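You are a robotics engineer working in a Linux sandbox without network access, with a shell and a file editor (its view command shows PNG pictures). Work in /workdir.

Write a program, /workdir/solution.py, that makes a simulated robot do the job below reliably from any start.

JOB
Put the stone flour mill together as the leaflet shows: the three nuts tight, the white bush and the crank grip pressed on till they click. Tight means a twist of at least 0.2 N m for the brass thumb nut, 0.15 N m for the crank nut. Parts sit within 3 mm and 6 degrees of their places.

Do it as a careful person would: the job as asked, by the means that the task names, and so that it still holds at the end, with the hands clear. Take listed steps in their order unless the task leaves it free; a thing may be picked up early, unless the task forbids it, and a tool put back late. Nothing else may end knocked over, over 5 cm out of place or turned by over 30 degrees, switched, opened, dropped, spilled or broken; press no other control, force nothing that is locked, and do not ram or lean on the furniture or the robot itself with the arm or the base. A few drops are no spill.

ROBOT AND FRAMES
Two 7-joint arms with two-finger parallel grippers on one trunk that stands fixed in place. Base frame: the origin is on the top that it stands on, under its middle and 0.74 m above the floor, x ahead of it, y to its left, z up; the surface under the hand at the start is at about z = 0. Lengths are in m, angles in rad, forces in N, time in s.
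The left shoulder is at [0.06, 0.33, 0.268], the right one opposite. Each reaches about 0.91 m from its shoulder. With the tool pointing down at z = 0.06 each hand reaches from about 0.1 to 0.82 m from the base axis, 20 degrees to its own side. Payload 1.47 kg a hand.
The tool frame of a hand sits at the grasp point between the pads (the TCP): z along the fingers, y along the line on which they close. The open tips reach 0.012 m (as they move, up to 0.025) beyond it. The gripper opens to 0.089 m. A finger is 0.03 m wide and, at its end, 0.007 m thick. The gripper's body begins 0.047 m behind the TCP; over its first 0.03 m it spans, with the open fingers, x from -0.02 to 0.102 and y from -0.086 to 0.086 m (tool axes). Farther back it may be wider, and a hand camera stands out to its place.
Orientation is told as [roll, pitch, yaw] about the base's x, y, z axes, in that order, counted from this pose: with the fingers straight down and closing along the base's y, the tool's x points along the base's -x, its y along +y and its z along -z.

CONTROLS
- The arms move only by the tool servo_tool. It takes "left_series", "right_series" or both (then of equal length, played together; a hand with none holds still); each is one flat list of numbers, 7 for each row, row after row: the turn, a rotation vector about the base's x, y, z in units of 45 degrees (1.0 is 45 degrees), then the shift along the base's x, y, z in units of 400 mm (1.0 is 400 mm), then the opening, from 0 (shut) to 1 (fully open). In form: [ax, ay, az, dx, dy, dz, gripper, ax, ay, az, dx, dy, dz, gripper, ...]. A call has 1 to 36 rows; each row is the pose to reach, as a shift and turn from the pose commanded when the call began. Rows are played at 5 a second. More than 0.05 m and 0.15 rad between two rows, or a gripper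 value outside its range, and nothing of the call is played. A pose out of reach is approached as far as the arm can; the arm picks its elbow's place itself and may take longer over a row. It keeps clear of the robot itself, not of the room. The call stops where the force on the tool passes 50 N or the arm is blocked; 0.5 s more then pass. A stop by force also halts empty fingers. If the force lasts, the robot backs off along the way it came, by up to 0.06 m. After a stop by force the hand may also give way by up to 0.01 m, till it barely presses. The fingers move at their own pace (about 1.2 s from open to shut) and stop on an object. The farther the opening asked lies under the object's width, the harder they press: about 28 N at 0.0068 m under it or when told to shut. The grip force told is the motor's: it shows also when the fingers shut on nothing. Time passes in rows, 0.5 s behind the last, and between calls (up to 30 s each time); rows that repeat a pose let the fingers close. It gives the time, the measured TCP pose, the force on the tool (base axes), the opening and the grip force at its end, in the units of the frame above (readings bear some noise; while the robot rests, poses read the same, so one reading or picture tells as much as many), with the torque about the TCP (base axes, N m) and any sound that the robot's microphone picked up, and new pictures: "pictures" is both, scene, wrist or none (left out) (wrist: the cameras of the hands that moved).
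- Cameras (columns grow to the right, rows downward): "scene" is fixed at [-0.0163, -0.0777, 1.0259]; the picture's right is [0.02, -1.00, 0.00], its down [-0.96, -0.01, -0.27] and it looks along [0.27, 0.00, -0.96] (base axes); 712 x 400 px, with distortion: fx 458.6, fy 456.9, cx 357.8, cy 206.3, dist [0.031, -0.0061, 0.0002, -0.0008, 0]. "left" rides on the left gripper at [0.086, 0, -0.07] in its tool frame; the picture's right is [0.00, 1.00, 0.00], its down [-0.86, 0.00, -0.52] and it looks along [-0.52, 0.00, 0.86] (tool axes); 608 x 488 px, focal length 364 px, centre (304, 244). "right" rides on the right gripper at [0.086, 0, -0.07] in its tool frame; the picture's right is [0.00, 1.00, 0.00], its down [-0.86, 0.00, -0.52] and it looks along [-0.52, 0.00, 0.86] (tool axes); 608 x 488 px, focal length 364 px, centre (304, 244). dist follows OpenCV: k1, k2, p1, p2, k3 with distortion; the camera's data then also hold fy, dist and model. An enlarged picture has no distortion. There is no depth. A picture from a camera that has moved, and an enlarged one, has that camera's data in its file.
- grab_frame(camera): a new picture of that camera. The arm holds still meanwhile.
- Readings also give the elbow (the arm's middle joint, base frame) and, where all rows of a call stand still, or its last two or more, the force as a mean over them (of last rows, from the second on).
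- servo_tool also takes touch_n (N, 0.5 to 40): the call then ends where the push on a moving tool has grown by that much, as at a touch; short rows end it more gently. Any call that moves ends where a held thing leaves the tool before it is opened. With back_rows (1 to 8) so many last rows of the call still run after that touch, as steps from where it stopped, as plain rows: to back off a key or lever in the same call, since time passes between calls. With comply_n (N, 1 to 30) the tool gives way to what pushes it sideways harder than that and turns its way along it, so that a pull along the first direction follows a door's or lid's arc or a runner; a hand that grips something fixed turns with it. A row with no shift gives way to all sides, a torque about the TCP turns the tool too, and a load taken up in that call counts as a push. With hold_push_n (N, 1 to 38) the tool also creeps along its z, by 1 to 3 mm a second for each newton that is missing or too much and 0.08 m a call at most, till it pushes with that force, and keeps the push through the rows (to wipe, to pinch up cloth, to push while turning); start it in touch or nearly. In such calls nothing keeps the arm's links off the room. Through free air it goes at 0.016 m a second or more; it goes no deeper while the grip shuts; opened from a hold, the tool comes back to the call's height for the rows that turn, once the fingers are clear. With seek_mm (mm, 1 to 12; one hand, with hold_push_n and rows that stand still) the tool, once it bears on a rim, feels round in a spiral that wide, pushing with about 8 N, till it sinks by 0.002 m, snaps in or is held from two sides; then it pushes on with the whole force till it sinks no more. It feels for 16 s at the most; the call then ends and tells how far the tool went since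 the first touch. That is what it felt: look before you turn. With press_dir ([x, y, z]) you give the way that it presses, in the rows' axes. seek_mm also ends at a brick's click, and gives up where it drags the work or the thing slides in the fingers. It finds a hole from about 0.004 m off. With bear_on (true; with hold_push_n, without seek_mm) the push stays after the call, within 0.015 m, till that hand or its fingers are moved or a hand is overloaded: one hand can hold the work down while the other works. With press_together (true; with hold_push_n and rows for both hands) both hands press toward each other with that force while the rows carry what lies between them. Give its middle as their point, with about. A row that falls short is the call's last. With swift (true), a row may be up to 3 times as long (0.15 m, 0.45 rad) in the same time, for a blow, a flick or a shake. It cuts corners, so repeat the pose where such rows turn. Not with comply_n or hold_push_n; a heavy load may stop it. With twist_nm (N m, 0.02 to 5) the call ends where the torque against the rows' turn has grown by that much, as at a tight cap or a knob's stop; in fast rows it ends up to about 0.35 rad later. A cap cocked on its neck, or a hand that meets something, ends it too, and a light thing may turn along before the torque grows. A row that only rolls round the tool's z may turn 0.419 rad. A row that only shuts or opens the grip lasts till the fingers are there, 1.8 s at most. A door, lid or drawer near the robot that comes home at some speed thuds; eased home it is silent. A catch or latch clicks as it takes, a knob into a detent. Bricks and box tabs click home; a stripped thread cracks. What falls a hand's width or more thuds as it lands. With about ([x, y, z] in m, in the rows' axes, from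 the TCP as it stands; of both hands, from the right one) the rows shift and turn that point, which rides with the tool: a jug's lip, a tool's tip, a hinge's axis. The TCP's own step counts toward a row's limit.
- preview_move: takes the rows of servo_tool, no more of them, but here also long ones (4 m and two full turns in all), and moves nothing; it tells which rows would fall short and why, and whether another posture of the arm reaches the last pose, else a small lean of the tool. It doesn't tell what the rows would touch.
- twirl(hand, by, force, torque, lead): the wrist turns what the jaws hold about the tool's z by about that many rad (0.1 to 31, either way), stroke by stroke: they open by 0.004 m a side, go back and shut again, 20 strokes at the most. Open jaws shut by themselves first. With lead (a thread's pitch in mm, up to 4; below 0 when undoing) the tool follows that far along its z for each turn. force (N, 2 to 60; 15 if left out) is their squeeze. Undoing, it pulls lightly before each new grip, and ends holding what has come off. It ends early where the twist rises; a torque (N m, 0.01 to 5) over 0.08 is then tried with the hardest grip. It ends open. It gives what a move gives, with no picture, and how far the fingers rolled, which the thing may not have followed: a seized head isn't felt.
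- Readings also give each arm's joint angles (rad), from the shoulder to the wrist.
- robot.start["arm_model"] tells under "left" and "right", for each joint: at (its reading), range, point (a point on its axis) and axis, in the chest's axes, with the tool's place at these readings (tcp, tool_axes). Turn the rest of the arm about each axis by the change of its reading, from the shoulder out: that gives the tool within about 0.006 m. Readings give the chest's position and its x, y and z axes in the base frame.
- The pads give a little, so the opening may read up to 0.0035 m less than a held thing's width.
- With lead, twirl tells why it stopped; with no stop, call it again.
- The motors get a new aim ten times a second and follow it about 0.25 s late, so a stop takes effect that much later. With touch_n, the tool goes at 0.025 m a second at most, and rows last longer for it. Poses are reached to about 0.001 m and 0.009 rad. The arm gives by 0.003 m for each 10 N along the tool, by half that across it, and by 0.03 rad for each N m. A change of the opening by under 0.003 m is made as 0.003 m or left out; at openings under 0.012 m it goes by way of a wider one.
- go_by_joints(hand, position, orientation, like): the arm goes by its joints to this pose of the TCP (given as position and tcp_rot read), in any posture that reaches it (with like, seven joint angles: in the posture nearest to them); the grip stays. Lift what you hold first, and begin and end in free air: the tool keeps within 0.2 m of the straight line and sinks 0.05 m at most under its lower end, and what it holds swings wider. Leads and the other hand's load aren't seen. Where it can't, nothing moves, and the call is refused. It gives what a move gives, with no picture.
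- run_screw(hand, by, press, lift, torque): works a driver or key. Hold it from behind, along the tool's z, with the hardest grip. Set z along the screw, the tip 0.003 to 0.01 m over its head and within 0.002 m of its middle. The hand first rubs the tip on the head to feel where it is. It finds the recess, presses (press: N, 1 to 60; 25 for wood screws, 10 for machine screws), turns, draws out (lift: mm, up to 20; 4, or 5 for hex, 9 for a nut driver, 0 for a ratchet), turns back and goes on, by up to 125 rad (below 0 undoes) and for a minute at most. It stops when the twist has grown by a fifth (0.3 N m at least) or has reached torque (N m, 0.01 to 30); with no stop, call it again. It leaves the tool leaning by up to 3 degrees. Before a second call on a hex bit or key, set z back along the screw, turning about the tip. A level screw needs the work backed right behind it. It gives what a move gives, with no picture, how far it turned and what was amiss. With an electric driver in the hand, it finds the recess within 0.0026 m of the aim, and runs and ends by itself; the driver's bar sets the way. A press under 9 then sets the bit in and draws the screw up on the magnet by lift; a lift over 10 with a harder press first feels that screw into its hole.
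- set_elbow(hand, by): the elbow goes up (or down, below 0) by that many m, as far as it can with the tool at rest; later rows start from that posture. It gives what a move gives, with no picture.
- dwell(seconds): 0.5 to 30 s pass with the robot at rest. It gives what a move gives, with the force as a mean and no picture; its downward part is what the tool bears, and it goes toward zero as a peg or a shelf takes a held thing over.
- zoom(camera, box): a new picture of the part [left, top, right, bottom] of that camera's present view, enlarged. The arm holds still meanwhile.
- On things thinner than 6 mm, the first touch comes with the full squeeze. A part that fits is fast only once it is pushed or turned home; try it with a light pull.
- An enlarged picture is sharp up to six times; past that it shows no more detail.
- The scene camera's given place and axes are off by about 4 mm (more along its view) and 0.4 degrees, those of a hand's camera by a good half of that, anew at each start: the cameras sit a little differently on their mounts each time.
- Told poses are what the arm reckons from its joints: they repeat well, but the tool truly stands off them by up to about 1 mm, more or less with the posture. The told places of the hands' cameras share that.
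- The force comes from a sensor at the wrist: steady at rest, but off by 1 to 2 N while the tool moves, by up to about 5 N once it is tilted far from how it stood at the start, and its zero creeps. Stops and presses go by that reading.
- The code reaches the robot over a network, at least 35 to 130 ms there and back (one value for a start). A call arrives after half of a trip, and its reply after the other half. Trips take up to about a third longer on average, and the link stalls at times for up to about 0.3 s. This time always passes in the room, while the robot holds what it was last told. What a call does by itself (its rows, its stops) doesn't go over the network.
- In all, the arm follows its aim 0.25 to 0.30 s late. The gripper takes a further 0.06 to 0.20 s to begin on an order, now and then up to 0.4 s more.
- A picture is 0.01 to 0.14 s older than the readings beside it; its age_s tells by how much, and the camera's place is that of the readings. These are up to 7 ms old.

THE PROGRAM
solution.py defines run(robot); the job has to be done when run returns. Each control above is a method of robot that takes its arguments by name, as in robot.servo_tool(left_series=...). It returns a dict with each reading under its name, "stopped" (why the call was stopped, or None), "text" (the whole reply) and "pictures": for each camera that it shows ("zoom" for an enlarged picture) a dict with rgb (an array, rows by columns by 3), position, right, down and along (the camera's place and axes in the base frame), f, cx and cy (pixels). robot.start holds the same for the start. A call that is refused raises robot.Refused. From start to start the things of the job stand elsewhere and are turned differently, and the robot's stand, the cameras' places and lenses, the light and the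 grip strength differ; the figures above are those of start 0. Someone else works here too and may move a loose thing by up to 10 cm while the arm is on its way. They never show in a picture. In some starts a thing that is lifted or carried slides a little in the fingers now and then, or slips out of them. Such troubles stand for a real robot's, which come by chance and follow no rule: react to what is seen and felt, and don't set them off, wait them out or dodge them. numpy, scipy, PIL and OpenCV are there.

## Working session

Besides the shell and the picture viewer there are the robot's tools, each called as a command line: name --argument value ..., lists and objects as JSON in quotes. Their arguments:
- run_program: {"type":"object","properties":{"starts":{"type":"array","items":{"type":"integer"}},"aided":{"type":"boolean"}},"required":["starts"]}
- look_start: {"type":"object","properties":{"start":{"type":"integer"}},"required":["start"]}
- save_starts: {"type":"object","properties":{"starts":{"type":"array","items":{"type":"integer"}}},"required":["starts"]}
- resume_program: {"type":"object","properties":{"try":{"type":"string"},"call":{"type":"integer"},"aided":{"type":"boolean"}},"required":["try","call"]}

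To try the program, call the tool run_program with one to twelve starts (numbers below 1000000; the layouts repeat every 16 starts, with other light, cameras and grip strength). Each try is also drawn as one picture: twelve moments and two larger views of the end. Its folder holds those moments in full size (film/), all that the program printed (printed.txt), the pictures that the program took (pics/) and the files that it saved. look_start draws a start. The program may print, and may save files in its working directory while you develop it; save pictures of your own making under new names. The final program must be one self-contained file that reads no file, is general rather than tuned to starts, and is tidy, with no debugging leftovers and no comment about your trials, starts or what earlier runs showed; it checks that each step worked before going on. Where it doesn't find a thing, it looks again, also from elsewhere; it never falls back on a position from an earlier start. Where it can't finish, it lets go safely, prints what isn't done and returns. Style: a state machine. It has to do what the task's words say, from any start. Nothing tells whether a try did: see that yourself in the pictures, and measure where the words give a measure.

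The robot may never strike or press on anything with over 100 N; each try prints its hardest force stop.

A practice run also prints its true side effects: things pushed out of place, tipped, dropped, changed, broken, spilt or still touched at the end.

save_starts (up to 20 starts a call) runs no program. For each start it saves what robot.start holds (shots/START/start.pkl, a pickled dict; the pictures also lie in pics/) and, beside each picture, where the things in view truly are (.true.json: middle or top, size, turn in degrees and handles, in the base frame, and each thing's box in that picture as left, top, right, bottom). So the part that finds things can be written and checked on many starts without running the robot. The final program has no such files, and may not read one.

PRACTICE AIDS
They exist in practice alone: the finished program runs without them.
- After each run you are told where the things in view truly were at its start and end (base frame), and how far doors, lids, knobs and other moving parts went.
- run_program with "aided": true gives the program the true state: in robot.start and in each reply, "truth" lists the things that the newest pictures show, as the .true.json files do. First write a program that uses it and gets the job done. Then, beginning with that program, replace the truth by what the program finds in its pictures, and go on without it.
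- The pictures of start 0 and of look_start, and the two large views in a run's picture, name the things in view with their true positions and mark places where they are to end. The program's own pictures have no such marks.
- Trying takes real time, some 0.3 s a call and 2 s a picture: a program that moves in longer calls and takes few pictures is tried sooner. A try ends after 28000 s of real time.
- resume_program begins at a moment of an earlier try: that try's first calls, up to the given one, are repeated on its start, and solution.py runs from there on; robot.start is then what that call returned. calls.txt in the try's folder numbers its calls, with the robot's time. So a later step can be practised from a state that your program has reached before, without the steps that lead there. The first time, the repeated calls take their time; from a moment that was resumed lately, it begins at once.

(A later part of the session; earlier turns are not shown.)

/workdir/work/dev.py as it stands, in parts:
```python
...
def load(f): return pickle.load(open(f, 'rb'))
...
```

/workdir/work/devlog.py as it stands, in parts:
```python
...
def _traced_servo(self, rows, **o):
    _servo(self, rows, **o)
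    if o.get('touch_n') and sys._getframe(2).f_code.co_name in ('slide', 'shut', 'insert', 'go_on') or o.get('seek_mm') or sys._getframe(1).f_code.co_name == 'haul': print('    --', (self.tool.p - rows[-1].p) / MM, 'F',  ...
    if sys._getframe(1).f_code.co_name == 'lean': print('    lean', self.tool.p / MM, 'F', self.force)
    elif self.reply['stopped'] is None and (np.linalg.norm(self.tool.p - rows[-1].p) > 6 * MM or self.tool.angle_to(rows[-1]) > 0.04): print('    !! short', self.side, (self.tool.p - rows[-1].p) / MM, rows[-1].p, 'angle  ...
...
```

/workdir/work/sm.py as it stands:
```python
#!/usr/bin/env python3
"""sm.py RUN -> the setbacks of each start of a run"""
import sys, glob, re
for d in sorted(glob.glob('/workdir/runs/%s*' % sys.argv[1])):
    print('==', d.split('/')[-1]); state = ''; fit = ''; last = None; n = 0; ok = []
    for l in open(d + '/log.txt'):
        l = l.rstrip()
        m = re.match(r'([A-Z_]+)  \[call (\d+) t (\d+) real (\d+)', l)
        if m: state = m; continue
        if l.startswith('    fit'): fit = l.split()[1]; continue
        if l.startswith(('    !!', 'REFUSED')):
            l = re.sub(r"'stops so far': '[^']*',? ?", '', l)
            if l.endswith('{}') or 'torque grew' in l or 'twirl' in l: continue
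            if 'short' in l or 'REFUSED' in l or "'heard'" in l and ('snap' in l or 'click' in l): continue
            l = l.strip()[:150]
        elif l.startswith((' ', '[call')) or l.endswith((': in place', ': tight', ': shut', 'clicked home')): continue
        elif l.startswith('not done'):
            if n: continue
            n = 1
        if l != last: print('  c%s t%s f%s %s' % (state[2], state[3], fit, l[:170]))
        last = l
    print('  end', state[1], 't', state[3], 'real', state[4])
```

View /workdir/runs/035_start80/film.png

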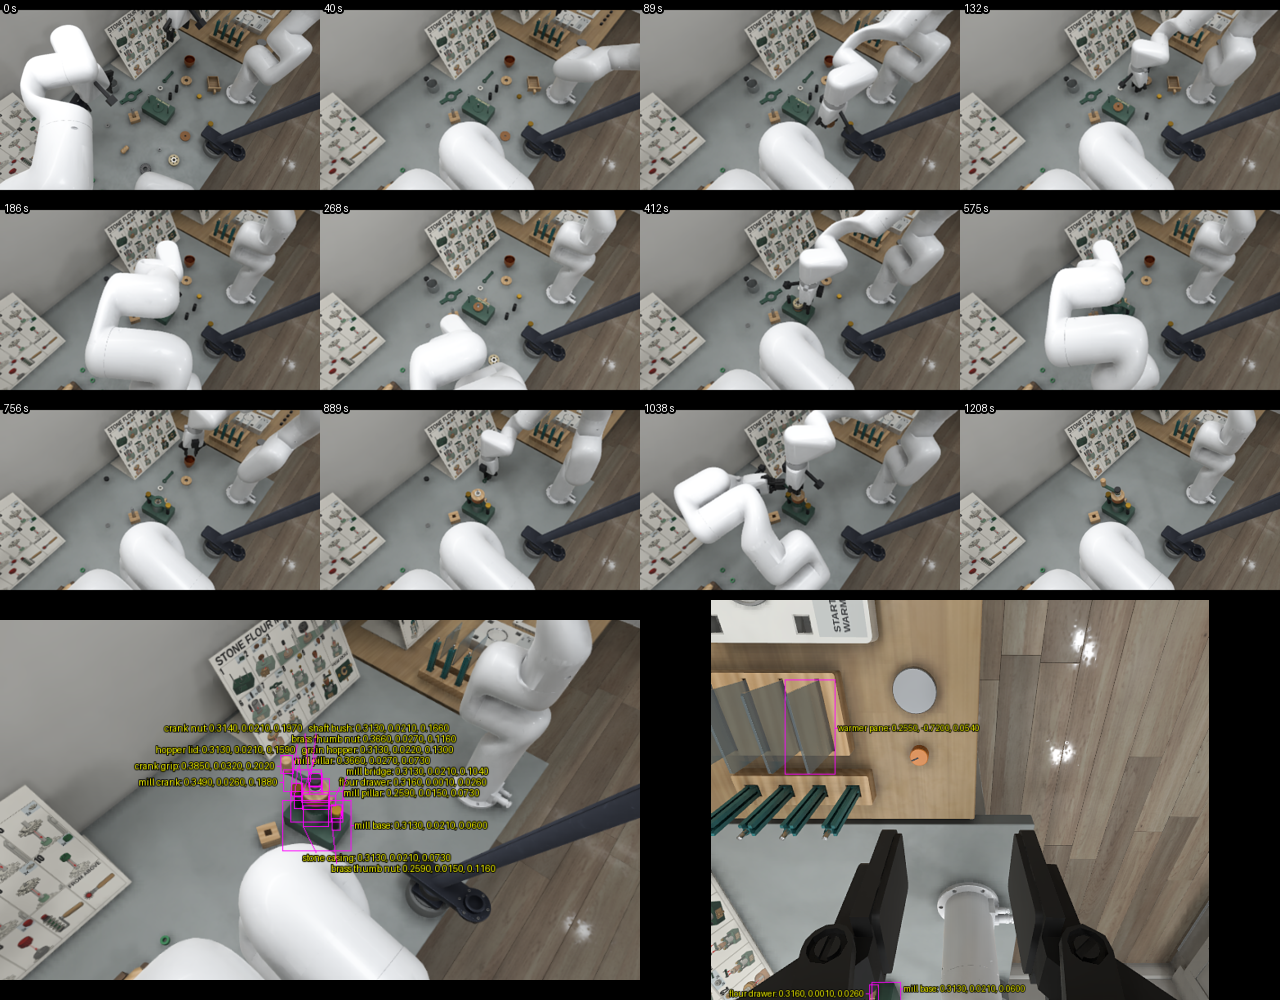

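```bash
cd /workdir/work; sed -i "s/'SEEK ' + self.reply\['text'\]\[:200\] if/'SEEK' if/" devlog.py; sed -i "s/        if l.startswith('    fit')/        if l.startswith(('left_', 'right_')) or 'it sank and bears' in l: continue\n        if l.startswith('    fit')/" sm.py; ./lg 035_start75 650 800 130 | head -120
```

```text
GRASP [call 650 t 1252 real 2584]
 fit 194 crank grip d [ 0.21 0.03 -0. ] yaw 0. share 0.71 n 363
 fit 195 crank grip d [ 0.02 -0. -0.02] yaw share 0.73 n 361
 width 24.4 F [0.6 0.5 0. ] grip 28.2 off [ 0.25 0.02 -0.4 ]
ALIGN [call 654 t 1258 real 2591]
 fit 196 crank grip d [ 0.19 0.04 -0.18] yaw share 0.68 n 363
 fit 197 base d [ 0.09 -0.13 0. ] yaw -0.1 share 0.83 n 314
 fit 198 crank d [-1.3 -3.22 0. ] yaw -3.3 share 0.53 n 232
INSERT [call 659 t 1260 real 2598]
 -- [ 0.69 -0.09 12.3 ] F [ 0.7 -0.2 1.4] stopped in row 16 
 -- [-0.17 -0.66 12.4 ] F [ 0.6 -0.1 1.4] stopped in row 5 ( 
crank grip: it stuck 13 mm over its seat
 at [-36.72 63.6 216.2 ] seat [ 72. 0. 184.2] F [0.6 0. 0.6]
ALIGN [call 662 t 1268 real 2618]
 fit 199 crank grip d [ 0.24 0.03 -0.24] yaw share 0.68 n 363
 fit 200 base d [-0.03 -0.76 0. ] yaw -0.1 share 0.86 n 340
 fit 201 crank d [ 1.09 2.03 -0. ] yaw -2.4 share 0.77 n 154
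INSERT [call 666 t 1270 real 2623]
 -- [-0.22 0.63 11.6 ] F [0.7 0. 1.2] stopped in row 16 
 -- [ 0.54 -0.71 10.9 ] F [ 0.7 -0.1 1.4] stopped in row 4 ( 
crank grip: it stuck 11 mm over its seat
 at [-36.62 62.66 216.6 ] seat [ 72. 0. 184.2] F [0.4 0.3 0.4]
ALIGN [call 669 t 1277 real 2647]
 fit 202 crank grip d [ 0.49 0.01 -0.31] yaw share 0.67 n 364
 fit 203 base d [-0.13 -0.14 0. ] yaw 0.1 share 0.82 n 337
 fit 204 crank d [1.64 1.29 0. ] yaw -2.3 share 0.68 n 133
INSERT [call 673 t 1278 real 2651]
 -- [ 0.08 0.02 11.8 ] F [ 0.6 -0.3 1.3] stopped in row 14 
 -- [-0.55 -0.04 12. ] F [ 0.8 -0.1 1.6] stopped in row 4 ( 
crank grip: it stuck 13 mm over its seat
 at [-37.33 62.61 216.9 ] seat [ 72. 0. 184.2] F [0.4 0. 0.6]
RECOVER [call 676 t 1284 real 2668]
SET_DOWN [call 677 t 1286 real 2670]
 fit 205 crank grip d [ 0.24 -0.02 -0.04] yaw share 0.69 n 363
 fit 206 crank grip d [ 0.41 -0.82 0. ] yaw 0. share 0.75 n 365
 errand crank grip left from [ 280.41 -232.82 18.75] to SEAT ease 0.88 w 24.6 lean 0.00 q7 2.2 1.5
 fit 207 crank grip d [-0.47 0.05 0. ] yaw -0. share 0.68 n 364
GRASP [call 687 t 1301 real 2691]
 fit 208 crank grip d [ 0.7 0.74 -0. ] yaw 0. share 0.69 n 366
 fit 209 crank grip d [-0.28 0. 0.42] yaw share 0.70 n 367
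 width 24.8 F [ 0.5 -0.1 0.6] grip 28.0 off [ 0.93 -0.07 -0.2 ]
ALIGN [call 691 t 1307 real 2699]
 fit 210 crank grip d [ 0.26 0.01 -0.26] yaw share 0.72 n 365
 fit 211 base d [ 0.28 -0.08 0. ] yaw -0. share 0.92 n 322
 fit 212 crank d [-1.78 -2.09 0. ] yaw 2.9 share 0.77 n 235
INSERT [call 696 t 1310 real 2708]
 -- [ 0.37 0.47 11.6 ] F [0.1 0.1 0.7] stopped in row 14 
 -- [ 0.26 -1.04 3.5 ] F [ 0.4 -0.3 1.4] stopped in row 9 ( 
 -- [-0.38 0.12 3.2 ] F [0.3 0. 1.2] stopped in row 4 ( 
crank grip: it stuck 4 mm over its seat
 at [-36.82 63.58 216.2 ] seat [ 72. 0. 184.2] F [ 0. -0.1 0.5]
ALIGN [call 700 t 1320 real 2751]
 fit 213 crank grip d [ 0.72 0.1 -0.19] yaw share 0.69 n 369
 fit 214 base d [-0.41 0.94 -0. ] yaw -0.2 share 0.94 n 319
 fit 215 crank d [ 0.31 -0.49 0. ] yaw -0.1 share 0.73 n 237
INSERT [call 704 t 1321 real 2756]
 -- [ 0.35 0.13 10.2 ] F [ 0.3 -0.1 0.8] stopped in row 15 
 -- [ 0.12 -0.19 4.31] F [ 0.5 -0.3 1.3] stopped in row 8 ( 
 -- [-0.32 0.04 3.61] F [0.5 0. 1.5] stopped in row 4 ( 
crank grip: it stuck 4 mm over its seat
 at [-37.18 63.97 217.51] seat [ 72. 0. 184.2] F [ 0.3 -0.3 0.8]
ALIGN [call 708 t 1330 real 2791]
 fit 216 crank grip d [ 0.69 0.08 -0.19] yaw share 0.69 n 368
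 fit 217 base d [ 0.72 -0.25 -0. ] yaw 0.1 share 0.91 n 317
 fit 218 crank d [-0.11 0.43 0. ] yaw 0.1 share 0.74 n 238
INSERT [call 712 t 1331 real 2794]
 -- [ 0.21 -0.2 2.5 ] F [ 0.4 -0.2 1.5] stopped in row 20 
 -- [ 0.18 -0.05 2.4 ] F [ 0.6 -0.4 1.6] stopped in row 3 ( 
crank grip: it stuck 3 mm over its seat
 at [-36.02 63.3 216.9 ] seat [ 72. 0. 184.2] F [0.3 0. 0.8]
RECOVER [call 715 t 1339 real 2823]
SET_DOWN [call 716 t 1340 real 2825]
 fit 219 crank grip d [0.1 0.01 0.14] yaw share 0.70 n 367
 fit 220 crank grip d [0.65 0.46 0. ] yaw 0. share 0.79 n 364
 errand crank grip left from [ 280.65 -231.54 18.75] to SEAT ease 0.75 w 24.6 lean 0.00 q7 2.2 1.8
 fit 221 crank grip d [0.05 0.07 0. ] yaw -0. share 0.78 n 364
GRASP [call 724 t 1351 real 2843]
 fit 222 crank grip d [ 0.13 0.09 -0. ] yaw -0. share 0.67 n 359
 fit 223 crank grip d [ 0.09 -0.01 -0.08] yaw share 0.72 n 358
 width 24.4 F [ 0.5 -0.2 0.8] grip 27.9 off [-0.5 -0.05 0. ]
ALIGN [call 728 t 1357 real 2852]
 fit 224 crank grip d [-0.1 0.01 0.08] yaw share 0.73 n 359
 fit 225 base d [-0.65 0.04 -0. ] yaw -0.1 share 0.94 n 282
 fit 226 crank d [ 0.33 -0.12 0. ] yaw 0.3 share 0.80 n 235
INSERT [call 733 t 1360 real 2861]
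 -- [-0.07 -0.19 12.6 ] F [ 1. -0.3 1.5] stopped in row 14 
 -- [ 0.64 -0.52 11.8 ] F [ 0.9 -0.5 1.2] stopped in row 4 ( 
crank grip: it stuck 12 mm over its seat
 at [-37.68 64.06 216.6 ] seat [ 72. 0. 184.2] F [0.5 0.2 0.6]
ALIGN [call 736 t 1367 real 2887]
 fit 227 crank grip d [-0.12 0.01 0.11] yaw 0. share 0.72 n 359
 fit 228 base d [ 0.24 0.41 -0. ] yaw 0. share 0.96 n 284
 fit 229 crank d [-0.03 -0.51 0. ] yaw -0. share 0.83 n 234
INSERT [call 740 t 1368 real 2891]
 -- [ 0.62 -0. 11.3 ] F [ 1. -0.3 2. ] stopped in row 15 
 -- [ 0.21 -0.09 11.2 ] F [ 0.8 -0.6 1.6] stopped in row 4 ( 
crank grip: it stuck 12 mm over its seat
 at [-36.6 63.34 216.8 ] seat [ 72. 0. 184.2] F [ 0.5 -0.2 0.5]
ALIGN [call 743 t 1374 real 2917]
 fit 230 crank grip d [-0.13 0.01 0.12] yaw -0. share 0.74 n 359
 fit 231 base d [ 0.26 -0.01 -0. ] yaw -0.1 share 0.95 n 283
 fit 232 crank d [-0.1 0.01 -0. ] yaw -0.3 share 0.78 n 234
INSERT [call 747 t 1375 real 2920]
 -- [-0.37 -0.11 12.3 ] F [ 1.4 -0.7 2.6] stopped in row 14 
 -- [-0.02 -0.24 12. ] F [ 1.4 -1. 2.7] stopped in row 5 ( 
crank grip: it stuck 13 mm over its seat
 at [-36.52 64.25 216.6 ] seat [ 72. 0. 184.2] F [ 0.5 -0.3 0.8]
RECOVER [call 750 t 1382 real 2946]
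SET_DOWN [call 751 t 1383 real 2947]
 fit 233 crank grip d [-0.09 0.02 0.08] yaw share 0.74 n 359
 fit 234 crank grip d [ 0.06 -0.43 0. ] yaw 0. share 0.79 n 364
 errand crank grip left from [ 280.06 -232.43 18.75] to SEAT ease 0.80 w 24.6 lean 0.00 q7 2.2 2.0
 fit 235 crank grip d [-0.05 -0.24 0. ] yaw -0. share 0.78 n 364
GRASP [call 759 t 1394 real 2966]
 fit 236 crank grip d [-0.01 0.64 -0. ] yaw -0. share 0.73 n 360
 fit 237 crank grip d [-0.03 -0.02 0.04] yaw share 0.73 n 358
 width 24.4 F [ 0.8 -0.3 0.7] grip 27.7 off [ 0.46 -0.01 -0.2 ]
ALIGN [call 763 t 1400 real 2975]
 fit 238 crank grip d [-0.09 -0.01 0.07] yaw 0. share 0.76 n 359
 fit 239 base d [-0.36 -0.1 -0. ] yaw -0. share 0.92 n 291
```

```bash
cd /workdir/work; ./lg 035_start75 764 800 150 | head -30; cat ls.py | head -20; python3 ls.py 035_start75 198,204,226,229,240,241 3 600; for s in 72 73 74 80 81 82 83; do echo $s; awk '/errand crank grip.*SEAT/{f=1} f&&/^    (--|clamp|fit.*crank  )/' ../runs/035_start$s/log.txt | sed 's/  */ /g' | cut -c1-100; done
```

```text
INSERT [call 768 t 1403 real 2983]
 -- [ 0.08 -0.06 11.6 ] F [0.7 0.1 0.7] stopped in row 14 
 -- [ 0.01 -0.24 0.3 ] F [ 0.5 -0.1 0.9] None 
 at [-36.85 64.92 186.5 ] seat [ 72. 0. 184.2] F [ 0.5 -0.1 0.9]
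 fit 241 crank grip d [ 1.92 1.07 -0. ] yaw 0. share 0.53 n 361
crank grip: in place
SQUEEZE [call 772 t 1412 real 3013]
 !! call 782 servo_tool {'heard': 'snap'}
crank grip: could not squeeze the grip home: the jaws closed to 46 mm
RECOVER [call 782 t 1435 real 3063]
SQUEEZE [call 784 t 1438 real 3076]
crank grip: could not squeeze the grip home: the jaws closed to 46 mm
RECOVER [call 788 t 1449 real 3108]
LEAVE [call 790 t 1453 real 3120]
not done: the crank grip is not made fast
#!/usr/bin/env python3
"""ls.py RUN first last [cols] -> sheet of fit overlays"""
import sys, glob
from dev import *
run = sorted(glob.glob('/workdir/runs/%s*' % sys.argv[1]))[-1]
files = sorted(glob.glob(run + '/fits/*.jpg'))
sel = []
for a in sys.argv[2].split(','):
    if a[0].isdigit():
        lo, hi = (a.split('-') * 2)[:2]
        sel += [f for f in files if int(lo) <= int(os.path.basename(f)[:3]) <= int(hi)]
    else:
        sel += [f for f in files if a in os.path.basename(f)]
cols = int(sys.argv[3]) if len(sys.argv) > 3 else 4
w = int(sys.argv[4]) if len(sys.argv) > 4 else 456
sheet([cv2.imread(f) for f in sel], cols, size=(w, w * 488 // 608))
print(len(sel), 'of', len(files))
6 of 241
72
 fit 197 crank d [-1.37 -3.84 -0. ] turn [ 0. -0. 3.4] share 0.47 n 247
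 -- [-0.12 -0.21 12.7 ] F [-0.1 0.8 0.1] stopped in row 13 
 -- [ 0.24 -0.15 12.9 ] F [-0.7 0.5 0.1] stopped in row 3 ( 
 fit 200 crank d [0.61 0.37 0. ] turn [-0. -0. 2.9] share 0.79 n 238
 -- [-0.12 -0.06 12.5 ] F [-0.5 0.2 0.3] stopped in row 13 
 -- [-0.07 0.07 12.4 ] F [-0.5 0.7 0.1] stopped in row 4 ( 
 fit 203 crank d [-1.66 -0.64 -0. ] turn [-0. -0. -0.1] share 0.74 n 237
 -- [0.38 0.06 0.5 ] F [-0.4 -0.1 0.2] None 
 clamp left w 46.0 F [ 0.3 0.5 -3.9] grip 27.8 joints [-0.53 0.08 0.05 2.66 0.99 1.8 -1.23]
 fit 209 crank d [ 0.94 1.58 -0. ] turn [ 0. -0. -0.1] share 0.76 n 177
 fit 213 crank d [ 1.6 -0.17 -0. ] turn [-0. 0. 0.4] share 0.81 n 111
73
 fit 187 crank d [-1.01 -1.21 -0. ] turn [-0. 0. 0.] share 0.77 n 212
 -- [ 0.45 -0.46 12.6 ] F [ 0.6 0.7 -0.4] stopped in row 14 
 -- [-0.01 0.14 0.5 ] F [ 0.6 0.5 -0.6] None 
 clamp left w 45.9 F [-1. 1.3 -3.6] grip 27.8 joints [-0.52 0.04 0.05 2.7 0.96 1.8 -1.25]
 fit 193 crank d [ 0.12 2.99 -0. ] turn [-0. -0. 3.4] share 0.65 n 158
 fit 197 crank d [0.63 1.07 0. ] turn [ 0. -0. -0.4] share 0.62 n 160
74
 fit 179 crank d [ 0.03 -2.62 -0. ] turn [-0. -0. 2.9] share 0.75 n 239
 -- [ 0.24 0.02 13. ] F [-0.8 0.7 0.7] stopped in row 12 
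 -- [ 0.05 0.3 12.5 ] F [-0.8 0.4 0.3] stopped in row 4 ( 
 fit 182 crank d [-1.38 0.88 -0. ] turn [-0. -0. -0.3] share 0.81 n 217
 -- [0.08 0.05 0.2 ] F [-0.8 0.5 0. ] None 
 clamp left w 46.0 F [-0.8 0.9 -1.4] grip 25.7 joints [-0.24 0.09 0.1 2.65 1.29 1.67 -1.18]
 fit 188 crank d [ 0.36 -0.13 -0. ] turn [ 0. -0. 0.2] share 0.73 n 133
 fit 192 crank d [-0.82 -1.56 -0. ] turn [-0. -0. -0.] share 0.70 n 145
80
 fit 183 crank d [-2.4 -3.89 -0. ] turn [-0. -0. -3.6] share 0.42 n 247
 -- [-0.03 -0.33 -0.3 ] F [ 0.3 0.2 -0.3] None 
 clamp left w 46.0 F [-0.3 0. -1.7] grip 27.7 joints [ 0.21 0.69 0. 1.7 1.01 2.03 -0.96]
 fit 189 crank d [ 0.36 0.54 -0. ] turn [ 0. 0. -4.2] share 0.72 n 140
 fit 193 crank d [-3.39 -1.37 0. ] turn [0. 0. 0.3] share 0.68 n 136
81
 fit 221 crank d [ 0.48 -1.14 -0. ] turn [-0. -0. -0.1] share 0.76 n 233
 -- [-0.2 -0.36 -0.2 ] F [0.2 0.8 0.8] None 
 clamp left w 46.0 F [-0.3 -0.5 -2.1] grip 26.7 joints [-0.18 0.08 0.09 2.66 1.41 1.63 -1.17]
 fit 227 crank d [-0.98 -0.04 0. ] turn [-0. -0. -0.4] share 0.83 n 115
 fit 231 crank d [ 1.93 -3.35 0. ] turn [ 0. -0. 0.2] share 0.72 n 169
82
 fit 210 crank d [-1.64 -0.39 -0. ] turn [ 0. -0. -0.6] share 0.76 n 240
 -- [ 0.45 -0.22 -0.1 ] F [-1.8 -0.2 1.1] None 
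 clamp right w 46.0 F [ 0. -0.8 -2.2] grip 27.5 joints [ 0.22 0.26 0.09 2.41 1.29 1.68 -1.11]
 fit 216 crank d [-0.04 -0.63 -0. ] turn [-0. -0. -0.5] share 0.91 n 173
 fit 220 crank d [1.54 0.62 0. ] turn [-0. 0. -0.1] share 0.73 n 138
83
 fit 190 crank d [-1.58 -2.52 -0. ] turn [ 0. -0. 3.8] share 0.67 n 207
 -- [-0.34 0.94 12.5 ] F [ 0.5 -0.1 0.4] stopped in row 14 
 -- [ 0.03 -0.78 0.3 ] F [ 0.5 -0.3 -0.2] None 
 clamp left w 46.0 F [-0.6 1.3 -4.3] grip 28.3 joints [ 0.14 0.26 0.1 2.41 1.15 1.75 -1.13]
 fit 196 crank d [-1.56 0.37 -0. ] turn [-0. -0. 0.1] share 0.88 n 137
 fit 200 crank d [0.89 0.2 0. ] turn [ 0. -0. -0.1] share 0.80 n 144
```

View /workdir/work/m.png

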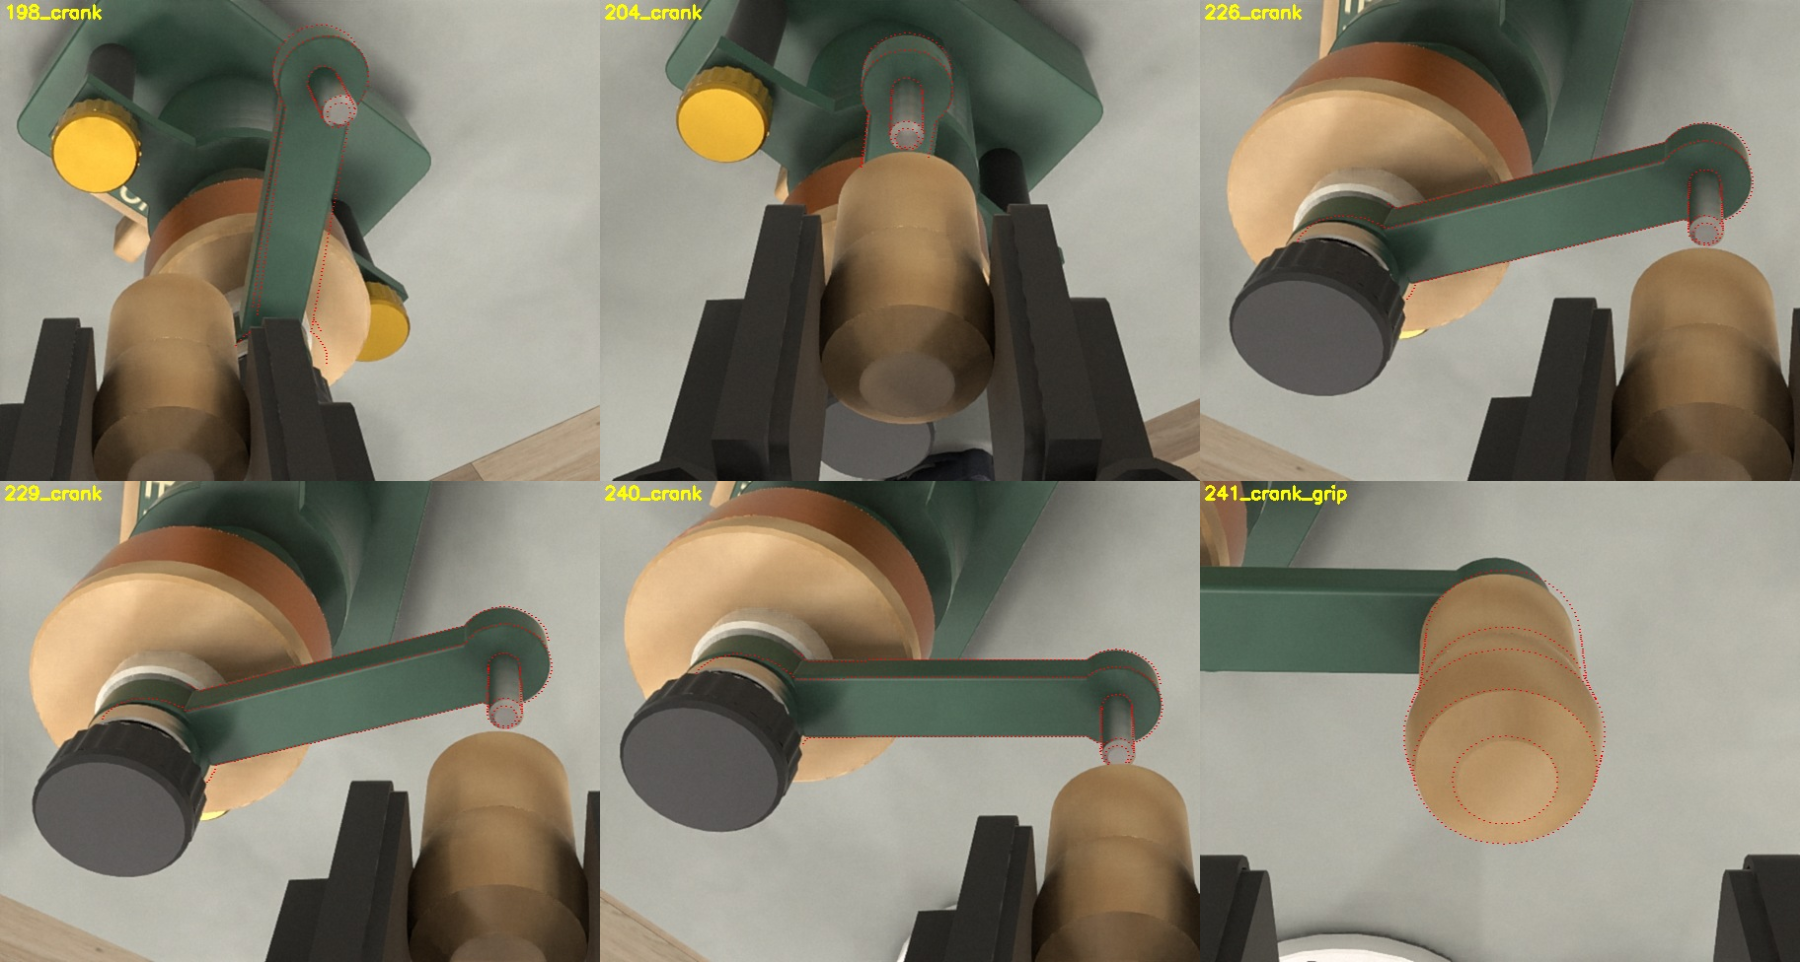

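```bash
cd /workdir/work; grep -n "twice\|crank: in\|crank nut: in" ../runs/035_start75/log.txt | tail -8; echo == 76; ./lg 035_start76 345 445 150 | grep -v "fit"; grep "thing" ../runs/035_start76/log.txt | tail -9; echo == 77; ./lg 035_start77 99 125 150; grep "thing brass" ../runs/035_start77/log.txt | head -8;  ./lg 035_start77 190 200 200; echo == 78; ./lg 035_start78 430 460 150;  grep "thing crank  " ../runs/035_start78/log.txt
```

```text
387:    twice [-0.79 -1.01 -0.19] z 113.8
401:    twice [-0.02  0.04 -0.18] z 107.3
502:    twice [-1.17  0.27 -1.11] z 158.4
536:    twice [-2.72 -1.25 -4.09] z 172.2
537:crank: in place
575:crank nut: in place
583:    twice [-0.02  0.77 -0.94] z 193.5
597:    twice [ 1.31 -1.8  -1.16] z 187.4
== 76
INSERT [call 347 t 675 real 1239]
 -- [ 0.09 -0.66 3.8 ] F [-0.3 0. 5. ] None 
 at [ 1.29 -0.3 83.2 ] seat [ 0. 0. 83.4] F [-0.3 0. 5. ]
shaft: in place
 errand lid right from [ 433.17 -416.76 6.95] to SEAT ease 1.17 w 59.0 lean 0.00 q7 0.6 0.6
SEARCH [call 355 t 697 real 1279]
lid: the lid is not where it was
SURVEY [call 355 t 697 real 1279]
 errand lid right from [ 391.43 -460.26 6.95] to SEAT ease 1.17 w 59.0 lean 0.00 q7 -0.4 -0.4
GRASP [call 397 t 768 real 1369]
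 width 59.7 F [-0.3 -0.7 -0.1] grip 27.6 off [ 0.32 -0.02 0.39]
ALIGN [call 401 t 774 real 1375]
 !! call 403 go_by_joints {'heard': 'thud', 'stopped (right hand)': 'the held thing left the tool; the commanded pose is now the measured one'}
lid: could not bring it over the mill and measure both: the right hand did not get there
RECOVER [call 403 t 778 real 1382]
SEARCH [call 404 t 779 real 1383]
lid: the lid is not where it was
SURVEY [call 404 t 779 real 1383]
 cpu 1.7
lid: found no way to bring it
SURVEY [call 439 t 833 real 1454]
    thing lid          [ 326.1  -219.06    6.95] yaw -0 lean 3.14
    thing base         [323.7  -70.38  59.65] yaw -97 lean 0.00
    thing bush         [ 210.01 -340.88    7.95] yaw 0 lean 0.00
    thing crank        [ 413.92 -253.74   12.65] yaw -78 lean 0.00
    thing washer       [306.64 106.54   2.4 ] yaw -0 lean 0.00
    thing crank nut    [338.32  51.19   8.6 ] yaw -0 lean 0.00
    thing crank grip   [402.9  151.56  11.84] yaw 155 lean 1.52
    thing lid          [ 326.1  -219.06    6.95] yaw -0 lean 3.14
    thing base         [323.7  -70.38  59.65] yaw -97 lean 0.00
== 77
GRASP [call 99 t 176 real 278]
 fit 009 brass nut d [-0.03 -0.54 0. ] yaw 0. share 0.89 n 355
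 fit 010 brass nut d [-0.4 0.06 0.41] yaw share 0.88 n 356
 !! call 103 servo_tool {'stopped in row 3 (right hand)': 'the held thing left the tool; the commanded pose is now the measured one'}
drawer: could not pick it up: it did not come along
RECOVER [call 103 t 181 real 285]
SEARCH [call 105 t 183 real 287]
drawer: the brass nut is not where it was
SURVEY [call 105 t 183 real 287]
 cpu 3.9
    thing brass nut    [412.   -64.05   8.5 ] yaw -0 lean 0.00
    thing brass nut    [115.44  43.66   8.5 ] yaw -0 lean 0.00
    thing brass nut    [412.   -64.05   8.5 ] yaw -0 lean 0.00
    thing brass nut    [115.44  43.66   8.5 ] yaw -0 lean 0.00
    thing brass nut    [412.   -64.05   8.5 ] yaw -0 lean 0.00
    thing brass nut    [86.84 66.57  8.5 ] yaw 0 lean 3.14
    thing brass nut    [86.84 66.57  8.5 ] yaw 0 lean 3.14
    thing brass nut    [86.84 66.57  8.5 ] yaw 0 lean 3.14
INSERT [call 192 t 320 real 453]
 -- [0.75 0.77 2.8 ] F [-0.7 5.2 9.4] None 
 at [-0.77 0.83 57.8 ] seat [ 0. 0. 59.] F [-0.7 5.2 9.4]
 fit 032 spring d [-0.41 -0.08 -0. ] yaw 0. share 0.89 n 260
spring: in place
 errand bed stone right from [269.56 329.33 8. ] to SEAT ease 0.56 w 48.0 lean 0.00 q7 -0.3 -0.3
 !! call 203 servo_tool {'right hand out of reach, approached as far as the arm can': 'row 3 (row 3: the arm would meet the other arm; short by 0.032 m and 0.0 rad)'}
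 !! short right [-19.26 -78.13 249.8 ] [0.27 0.33 0.07] angle 0.00 [ 1.22 0.53 0.05 1.06 -0.02 1.56 -0.3 ]
bed stone: could not look at a part from close by: the right hand did not get there
== 78
INSERT [call 434 t 793 real 1480]
 -- [0.64 0.21 3.7 ] F [-2.2 -1.4 6.3] None 
 at [ 0.01 1.35 159.2 ] seat [ 0. 0. 158.3] F [-2.2 -1.4 6.3]
 fit 135 bush d [0.26 0.11 0. ] yaw 0. share 0.86 n 397
bush: in place
PRESS [call 437 t 803 real 1506]
 fit 136 base d [-0.06 -0.13 0. ] yaw -0. share 0.97 n 340
 fit 137 bush d [-0.07 0.12 0. ] yaw -0. share 0.90 n 397
 fit 138 bush d [-0.49 0.66 0. ] yaw 0. share 0.84 n 399
 twice [-0.29 0.38 -0.52] z 159.0
 lean [350.4 -88.6 200. ] F [-0.6 0.6 3.5]
 lean [350.3 -88.7 200. ] F [ 0. -0.1 5.1]
 lean [350.2 -88.6 199.9] F [ 0.3 -1.3 8.3]
 lean [350.1 -88.6 199.8] F [-0.3 -0.9 11.2]
 lean [349.8 -88.6 199.9] F [ 0.7 -0.3 13.5]
 lean [349.8 -88.6 199.9] F [ 0.3 -0.5 15.3]
 lean [349.7 -88.8 199.7] F [-0.3 0.3 18.1]
 !! call 453 servo_tool {'heard': 'snap'}
 lean [349.1 -89.7 198.3] F [-1.4 -0.1 20.6]
 !! call 454 servo_tool {'stopped in row 1 (right hand)': 'the held thing left the tool; the commanded pose is now the measured one'}
bush: clicked home
crank: found no way to bring it
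SURVEY [call 455 t 825 real 1564]
    thing crank        [ 155.74 -397.82   12.65] yaw -105 lean 0.00
    thing crank        [ 155.74 -397.82   12.65] yaw -105 lean 0.00
    thing crank        [ 155.74 -397.82   12.65] yaw -105 lean 0.00
    thing crank        [ 155.74 -397.82   12.65] yaw -105 lean 0.00
    thing crank        [ 155.74 -397.82   12.65] yaw -105 lean 0.00
```

```bash
cd /workdir/work; ./lg 035_start79 490 575 130; cat st.py why.py
```

```text
GRASP [call 492 t 888 real 1593]
 fit 140 crank d [-0.44 -0.04 0. ] yaw 0.1 share 0.71 n 277
 fit 141 crank d [-0.04 -0.01 0.2 ] yaw share 0.78 n 277
 width 13.9 F [-0.3 0.4 -0.3] grip 28.0 off [-0.28 0.08 0.02]
ALIGN [call 496 t 894 real 1600]
 fit 142 crank d [-0.2 -0.02 0.36] yaw share 0.80 n 276
 fit 143 base d [-0.39 -0.19 0. ] yaw 0. share 0.92 n 170
 fit 144 shaft d [ 0.49 0.18 -0. ] yaw -0.1 share 0.76 n 157
INSERT [call 502 t 899 real 1609]
 -- [-0.02 -1.09 3.4 ] F [-0.3 0.5 0.6] stopped in row 20 
 at [ -1.08 1.52 175.82] seat [ 0. 0. 176.3] F [-0.3 0.5 0.6]
 fit 145 crank d [-2.55 -4.32 -0. ] yaw -0.2 share 0.49 n 266
 fit 146 base d [ 0.89 0.18 -0. ] yaw 0. share 0.95 n 269
 fit 147 shaft d [-0.47 0.38 0. ] yaw -6.8 share 0.54 n 111
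 fit 148 crank d [-3.7 3.87 -0. ] yaw 8.5 share 0.74 n 232
 fit 149 crank d [ 0.6 4.77 -0. ] yaw 4.1 share 0.55 n 298
 twice [-1.44 4.49 -3.38] z 172.9
crank: it does not sit in its place
 errand crank left from [218.81 29.16 185.57] to SEAT ease 0.41 w 13.8 lean 0.00 q7 -1.2 -0.1
 fit 150 crank d [-4.96 -7.04 -0. ] yaw 7.7 share 0.54 n 294
 fit 151 crank d [-0.11 -0.4 0. ] yaw 4.5 share 0.39 n 280
 errand crank left from [213.85 22.13 185.57] to SEAT ease 0.16 w 13.8 lean 0.00 q7 -1.0 -0.1
 fit 152 crank d [ 0.01 -0.89 -0. ] yaw -0.1 share 0.46 n 261
 fit 153 crank d [ 3.92 7.07 -0. ] yaw -0.4 share 0.48 n 256
GRASP [call 516 t 918 real 1648]
 fit 154 crank d [-1.04 -0.46 0. ] yaw -0.2 share 0.54 n 250
 fit 155 crank d [ 0.2 0.01 -0.25] yaw 0.1 share 0.53 n 274
 width 13.9 F [ 0. 0.2 -0.2] grip 28.0 off [0.98 0.26 0.22]
ALIGN [call 520 t 924 real 1663]
 fit 156 crank d [-0.46 -0.05 0.07] yaw -0.2 share 0.43 n 274
 fit 157 crank d [-5.82 0. 0.25] yaw -0.4 share 0.83 n 275
 fit 158 base d [ 0.06 -0.32 -0. ] yaw 0. share 0.89 n 133
 fit 159 shaft d [-0.88 -0.87 -0. ] yaw 5.3 share 0.91 n 154
INSERT [call 526 t 927 real 1672]
 -- [ 0.44 -0.8 3.07] F [-0.3 0.8 0.7] stopped in row 22 
 at [ -0.22 1.64 175.51] seat [ 0. 0. 176.3] F [-0.3 0.8 0.7]
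 fit 160 crank d [-1.52 1.39 -0. ] yaw 2.7 share 0.51 n 267
crank: in place
 errand washer left from [294.11 99.11 2.4 ] to SEAT ease 1.01 w 21.6 lean 0.00 q7 -0.5 0.1
 fit 161 washer d [ 0.4 -0.02 0. ] yaw 0. share 0.91 n 526
GRASP [call 532 t 939 real 1701]
 fit 162 washer d [-0.42 0.06 0. ] yaw -0. share 0.91 n 523
 fit 163 washer d [ 0.82 -0.02 -0.76] yaw share 0.94 n 523
 width 22.1 F [0. 0.3 0.1] grip 28.1 off [ 0.15 0.12 -0.17]
ALIGN [call 536 t 944 real 1706]
 fit 164 washer d [ 0.39 -0.04 -0.36] yaw share 0.96 n 523
 fit 165 base d [-0.57 0.52 -0. ] yaw -0. share 0.89 n 285
 fit 166 lid d [0.65 0.47 0. ] yaw -0. share 0.78 n 342
INSERT [call 542 t 949 real 1713]
 -- [-0.15 -1. 3.5 ] F [0.3 1.1 6. ] None 
 at [ -0.17 1.54 183.7 ] seat [ 0. 0. 184.2] F [0.3 1.1 6. ]
 fit 167 washer d [-0.66 1.58 -0. ] yaw 0. share 0.72 n 449
washer: in place
 errand crank nut left from [454.58 169.66 8.6 ] to SEAT ease 1.19 w 27.2 lean 0.00 q7 0.9 0.9
 fit 168 crank nut d [0.94 0.69 0. ] yaw 0. share 0.76 n 378
GRASP [call 548 t 961 real 1741]
 fit 169 crank nut d [-0.07 -0.42 0. ] yaw -0. share 0.76 n 378
 fit 170 crank nut d [-0.71 0.05 0.51] yaw share 0.85 n 378
 width 28.1 F [-0.2 0.4 0. ] grip 28.3 off [-0.31 -0.12 -0. ]
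ALIGN [call 552 t 967 real 1748]
 fit 171 crank nut d [ 0.23 -0.01 -0.2 ] yaw share 0.80 n 378
 fit 172 base d [ 0.57 -0.35 -0. ] yaw -0. share 0.90 n 315
 fit 173 lid d [0.31 0.38 0. ] yaw -0. share 0.76 n 329
INSERT [call 558 t 972 real 1757]
 -- [ 1.27 -0.92 4.4 ] F [-0.1 1.8 7.5] None 
 at [ -1.87 1.06 194.8 ] seat [ 0. 0. 188.6] F [-0.1 1.8 7.5]
 fit 174 crank nut d [-0.95 0.51 0. ] yaw 0. share 0.73 n 378
crank nut: in place
TIGHTEN [call 561 t 978 real 1774]
crank nut: could not turn a nut tight: the jaws closed to 0 mm
RECOVER [call 568 t 990 real 1796]
TIGHTEN [call 570 t 993 real 1801]
crank nut: could not turn a nut tight: the jaws closed to 0 mm
RECOVER [call 574 t 999 real 1813]
from dev import *
import sys
class _L(pickle.Unpickler):
    def persistent_load(self, key):
        if key == 'robot': return None
        return LEAFLET[int(key[5:])] if key.startswith('step:') else globals()[key[7:]]
def states(run):
    fs = glob.glob('/workdir/runs/%s*/states/*.pkl' % run)
    for f in sorted(fs, key=lambda f: float(os.path.basename(f).split('_')[0])):
        yield _L(open(f, 'rb')).load()
if __name__ == '__main__':
    for job, calls, n in states(sys.argv[1]):
        print(calls, '%.1e' % (np.linalg.det(job.room.base.pose.R) - 1), end=' | ')
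from fake import *
def why(space, tool, points, rise=0.06):
    arm = space.arm; out = {}
    for tag, t in (('', tool), ('^', tool.raised(rise))):
        j, reach = arm.posture(t); w = t((0, 0, -WRIST))
        out['q5' + tag] = (2.75 - abs(j[4])) / 0.6; out['q7' + tag] = (2.75 - abs(j[6])) / 0.6; out['q6' + tag] = (j[5] - 0.05 - 0.3 * min(abs(j[4]), 1)) / 0.15; out['q4' + tag] = (3.15 - j[3]) / 0.1; out['reach' + tag] = (reach - 0.008) / 0.04
        for a in space.room.arms: out['wrist' + a.side[0] + tag] = (apart(w, a.shoulder) - 0.185) / 0.04
    links = arm.frames(arm.posture(tool)[0])[1]
    out['table'] = (tool(points[points[:, 2] < -0.03])[:, 2].min() - 3 * MM) / 0.012
    for tag, pts, cols, r in (('hand', tool(points), space.for_hand, 0), ('links', links, space.for_links, LINK_RADIUS)):
        beside, above = gaps(pts, cols)
        gap = np.hypot(np.maximum(beside, 0), np.maximum(above, 0)) + np.minimum(np.maximum(beside, above), 0) - r
        i, k = np.unravel_index(gap.argmin(), gap.shape)
        out['%s(pt %s col %s top %.2f)' % (tag, (tool.inverse(pts[i]) / MM).round() if tag == 'hand' else pts[i].round(2), cols[k][:2].round(2), cols[k][7])] = (gap.min() - 3 * MM) / 0.012
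    return ' '.join('%s=%.2f' % kv for kv in sorted(out.items(), key=lambda kv: kv[1])[:2])
```

```bash
cd /workdir/work; python3 ls.py 035_start79 144,145,148,149,159,160,167,174 4 480
```

```text
8 of 174
```

View /workdir/work/m.png

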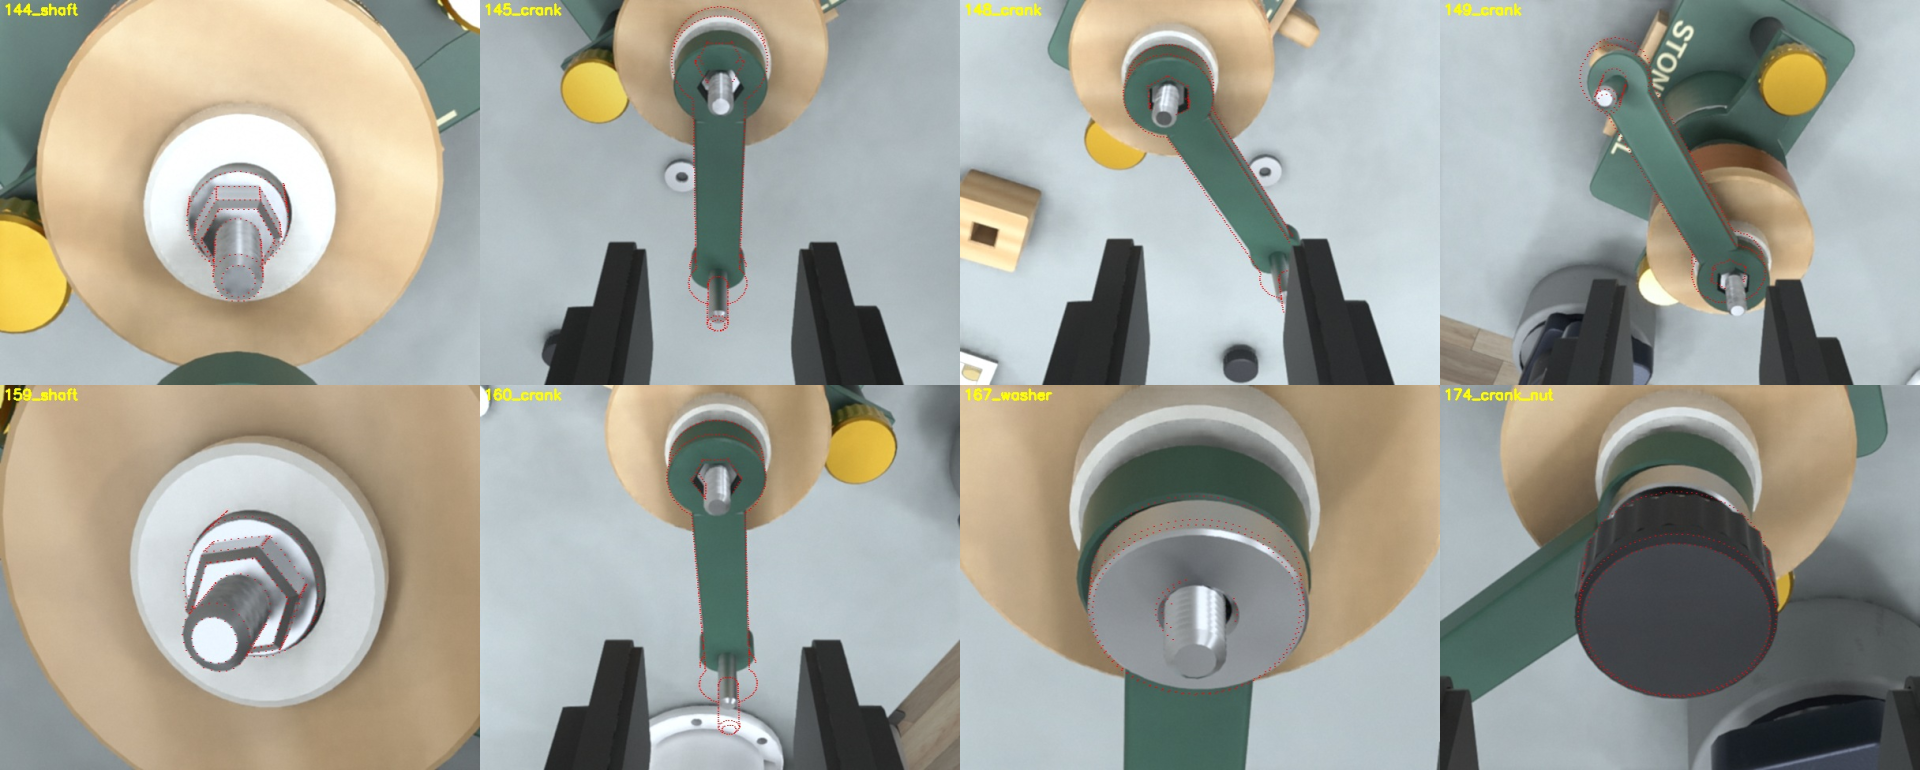

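```bash
cd /workdir/work; cat > crop.py <<'EOF'
"""crop.py RUN x y [half] [n] -> crops of the last wide pictures that show a spot"""
import sys, glob, json, cv2, numpy as np
def crops(run, x, y, half=0.05, n=4, upto=None):
    out = []
    for f in sorted(glob.glob('/workdir/runs/%s*/pics/*.json' % run), key=lambda f: int(f.split('/')[-1].split('_')[0]))[::-1]:
        if 'true' in f or 'zoom' in f or 'scene' in f: continue
        if upto and int(f.split('/')[-1].split('_')[0]) > upto: continue
        c = json.load(open(f)); d = np.array([x, y, 0.008]) - c['position']
        z = d @ c['along']; u, v = c['cx'] + c['f'] * (d @ c['right']) / z, c['cy'] + c['f'] * (d @ c['down']) / z
        r = int(half * c['f'] / z)
        if z > 0 and r < u < 608 - r and r < v < 400 - r:
            im = cv2.imread(f[:-5] + '.png')[int(v) - r:int(v) + r, int(u) - r:int(u) + r]
            out.append(cv2.resize(im, (300, 300), interpolation=cv2.INTER_CUBIC))
            if len(out) == n: break
    return out + [np.zeros((300, 300, 3), np.uint8)] * (n - len(out))
if __name__ == '__main__':
    rows = [np.hstack(crops(a.split(',')[0], *map(float, a.split(',')[1:]))) for a in sys.argv[1:]]
    cv2.imwrite('/workdir/work/m.png', np.vstack(rows))
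EOF
ls ../runs/035_start76/pics | tail -3; python3 crop.py 035_start76,0.326,-0.22 035_start77,0.088,0.067,0.035 035_start78,0.156,-0.398,0.09
```

```text
588_right.png
590_right.json
590_right.png
```

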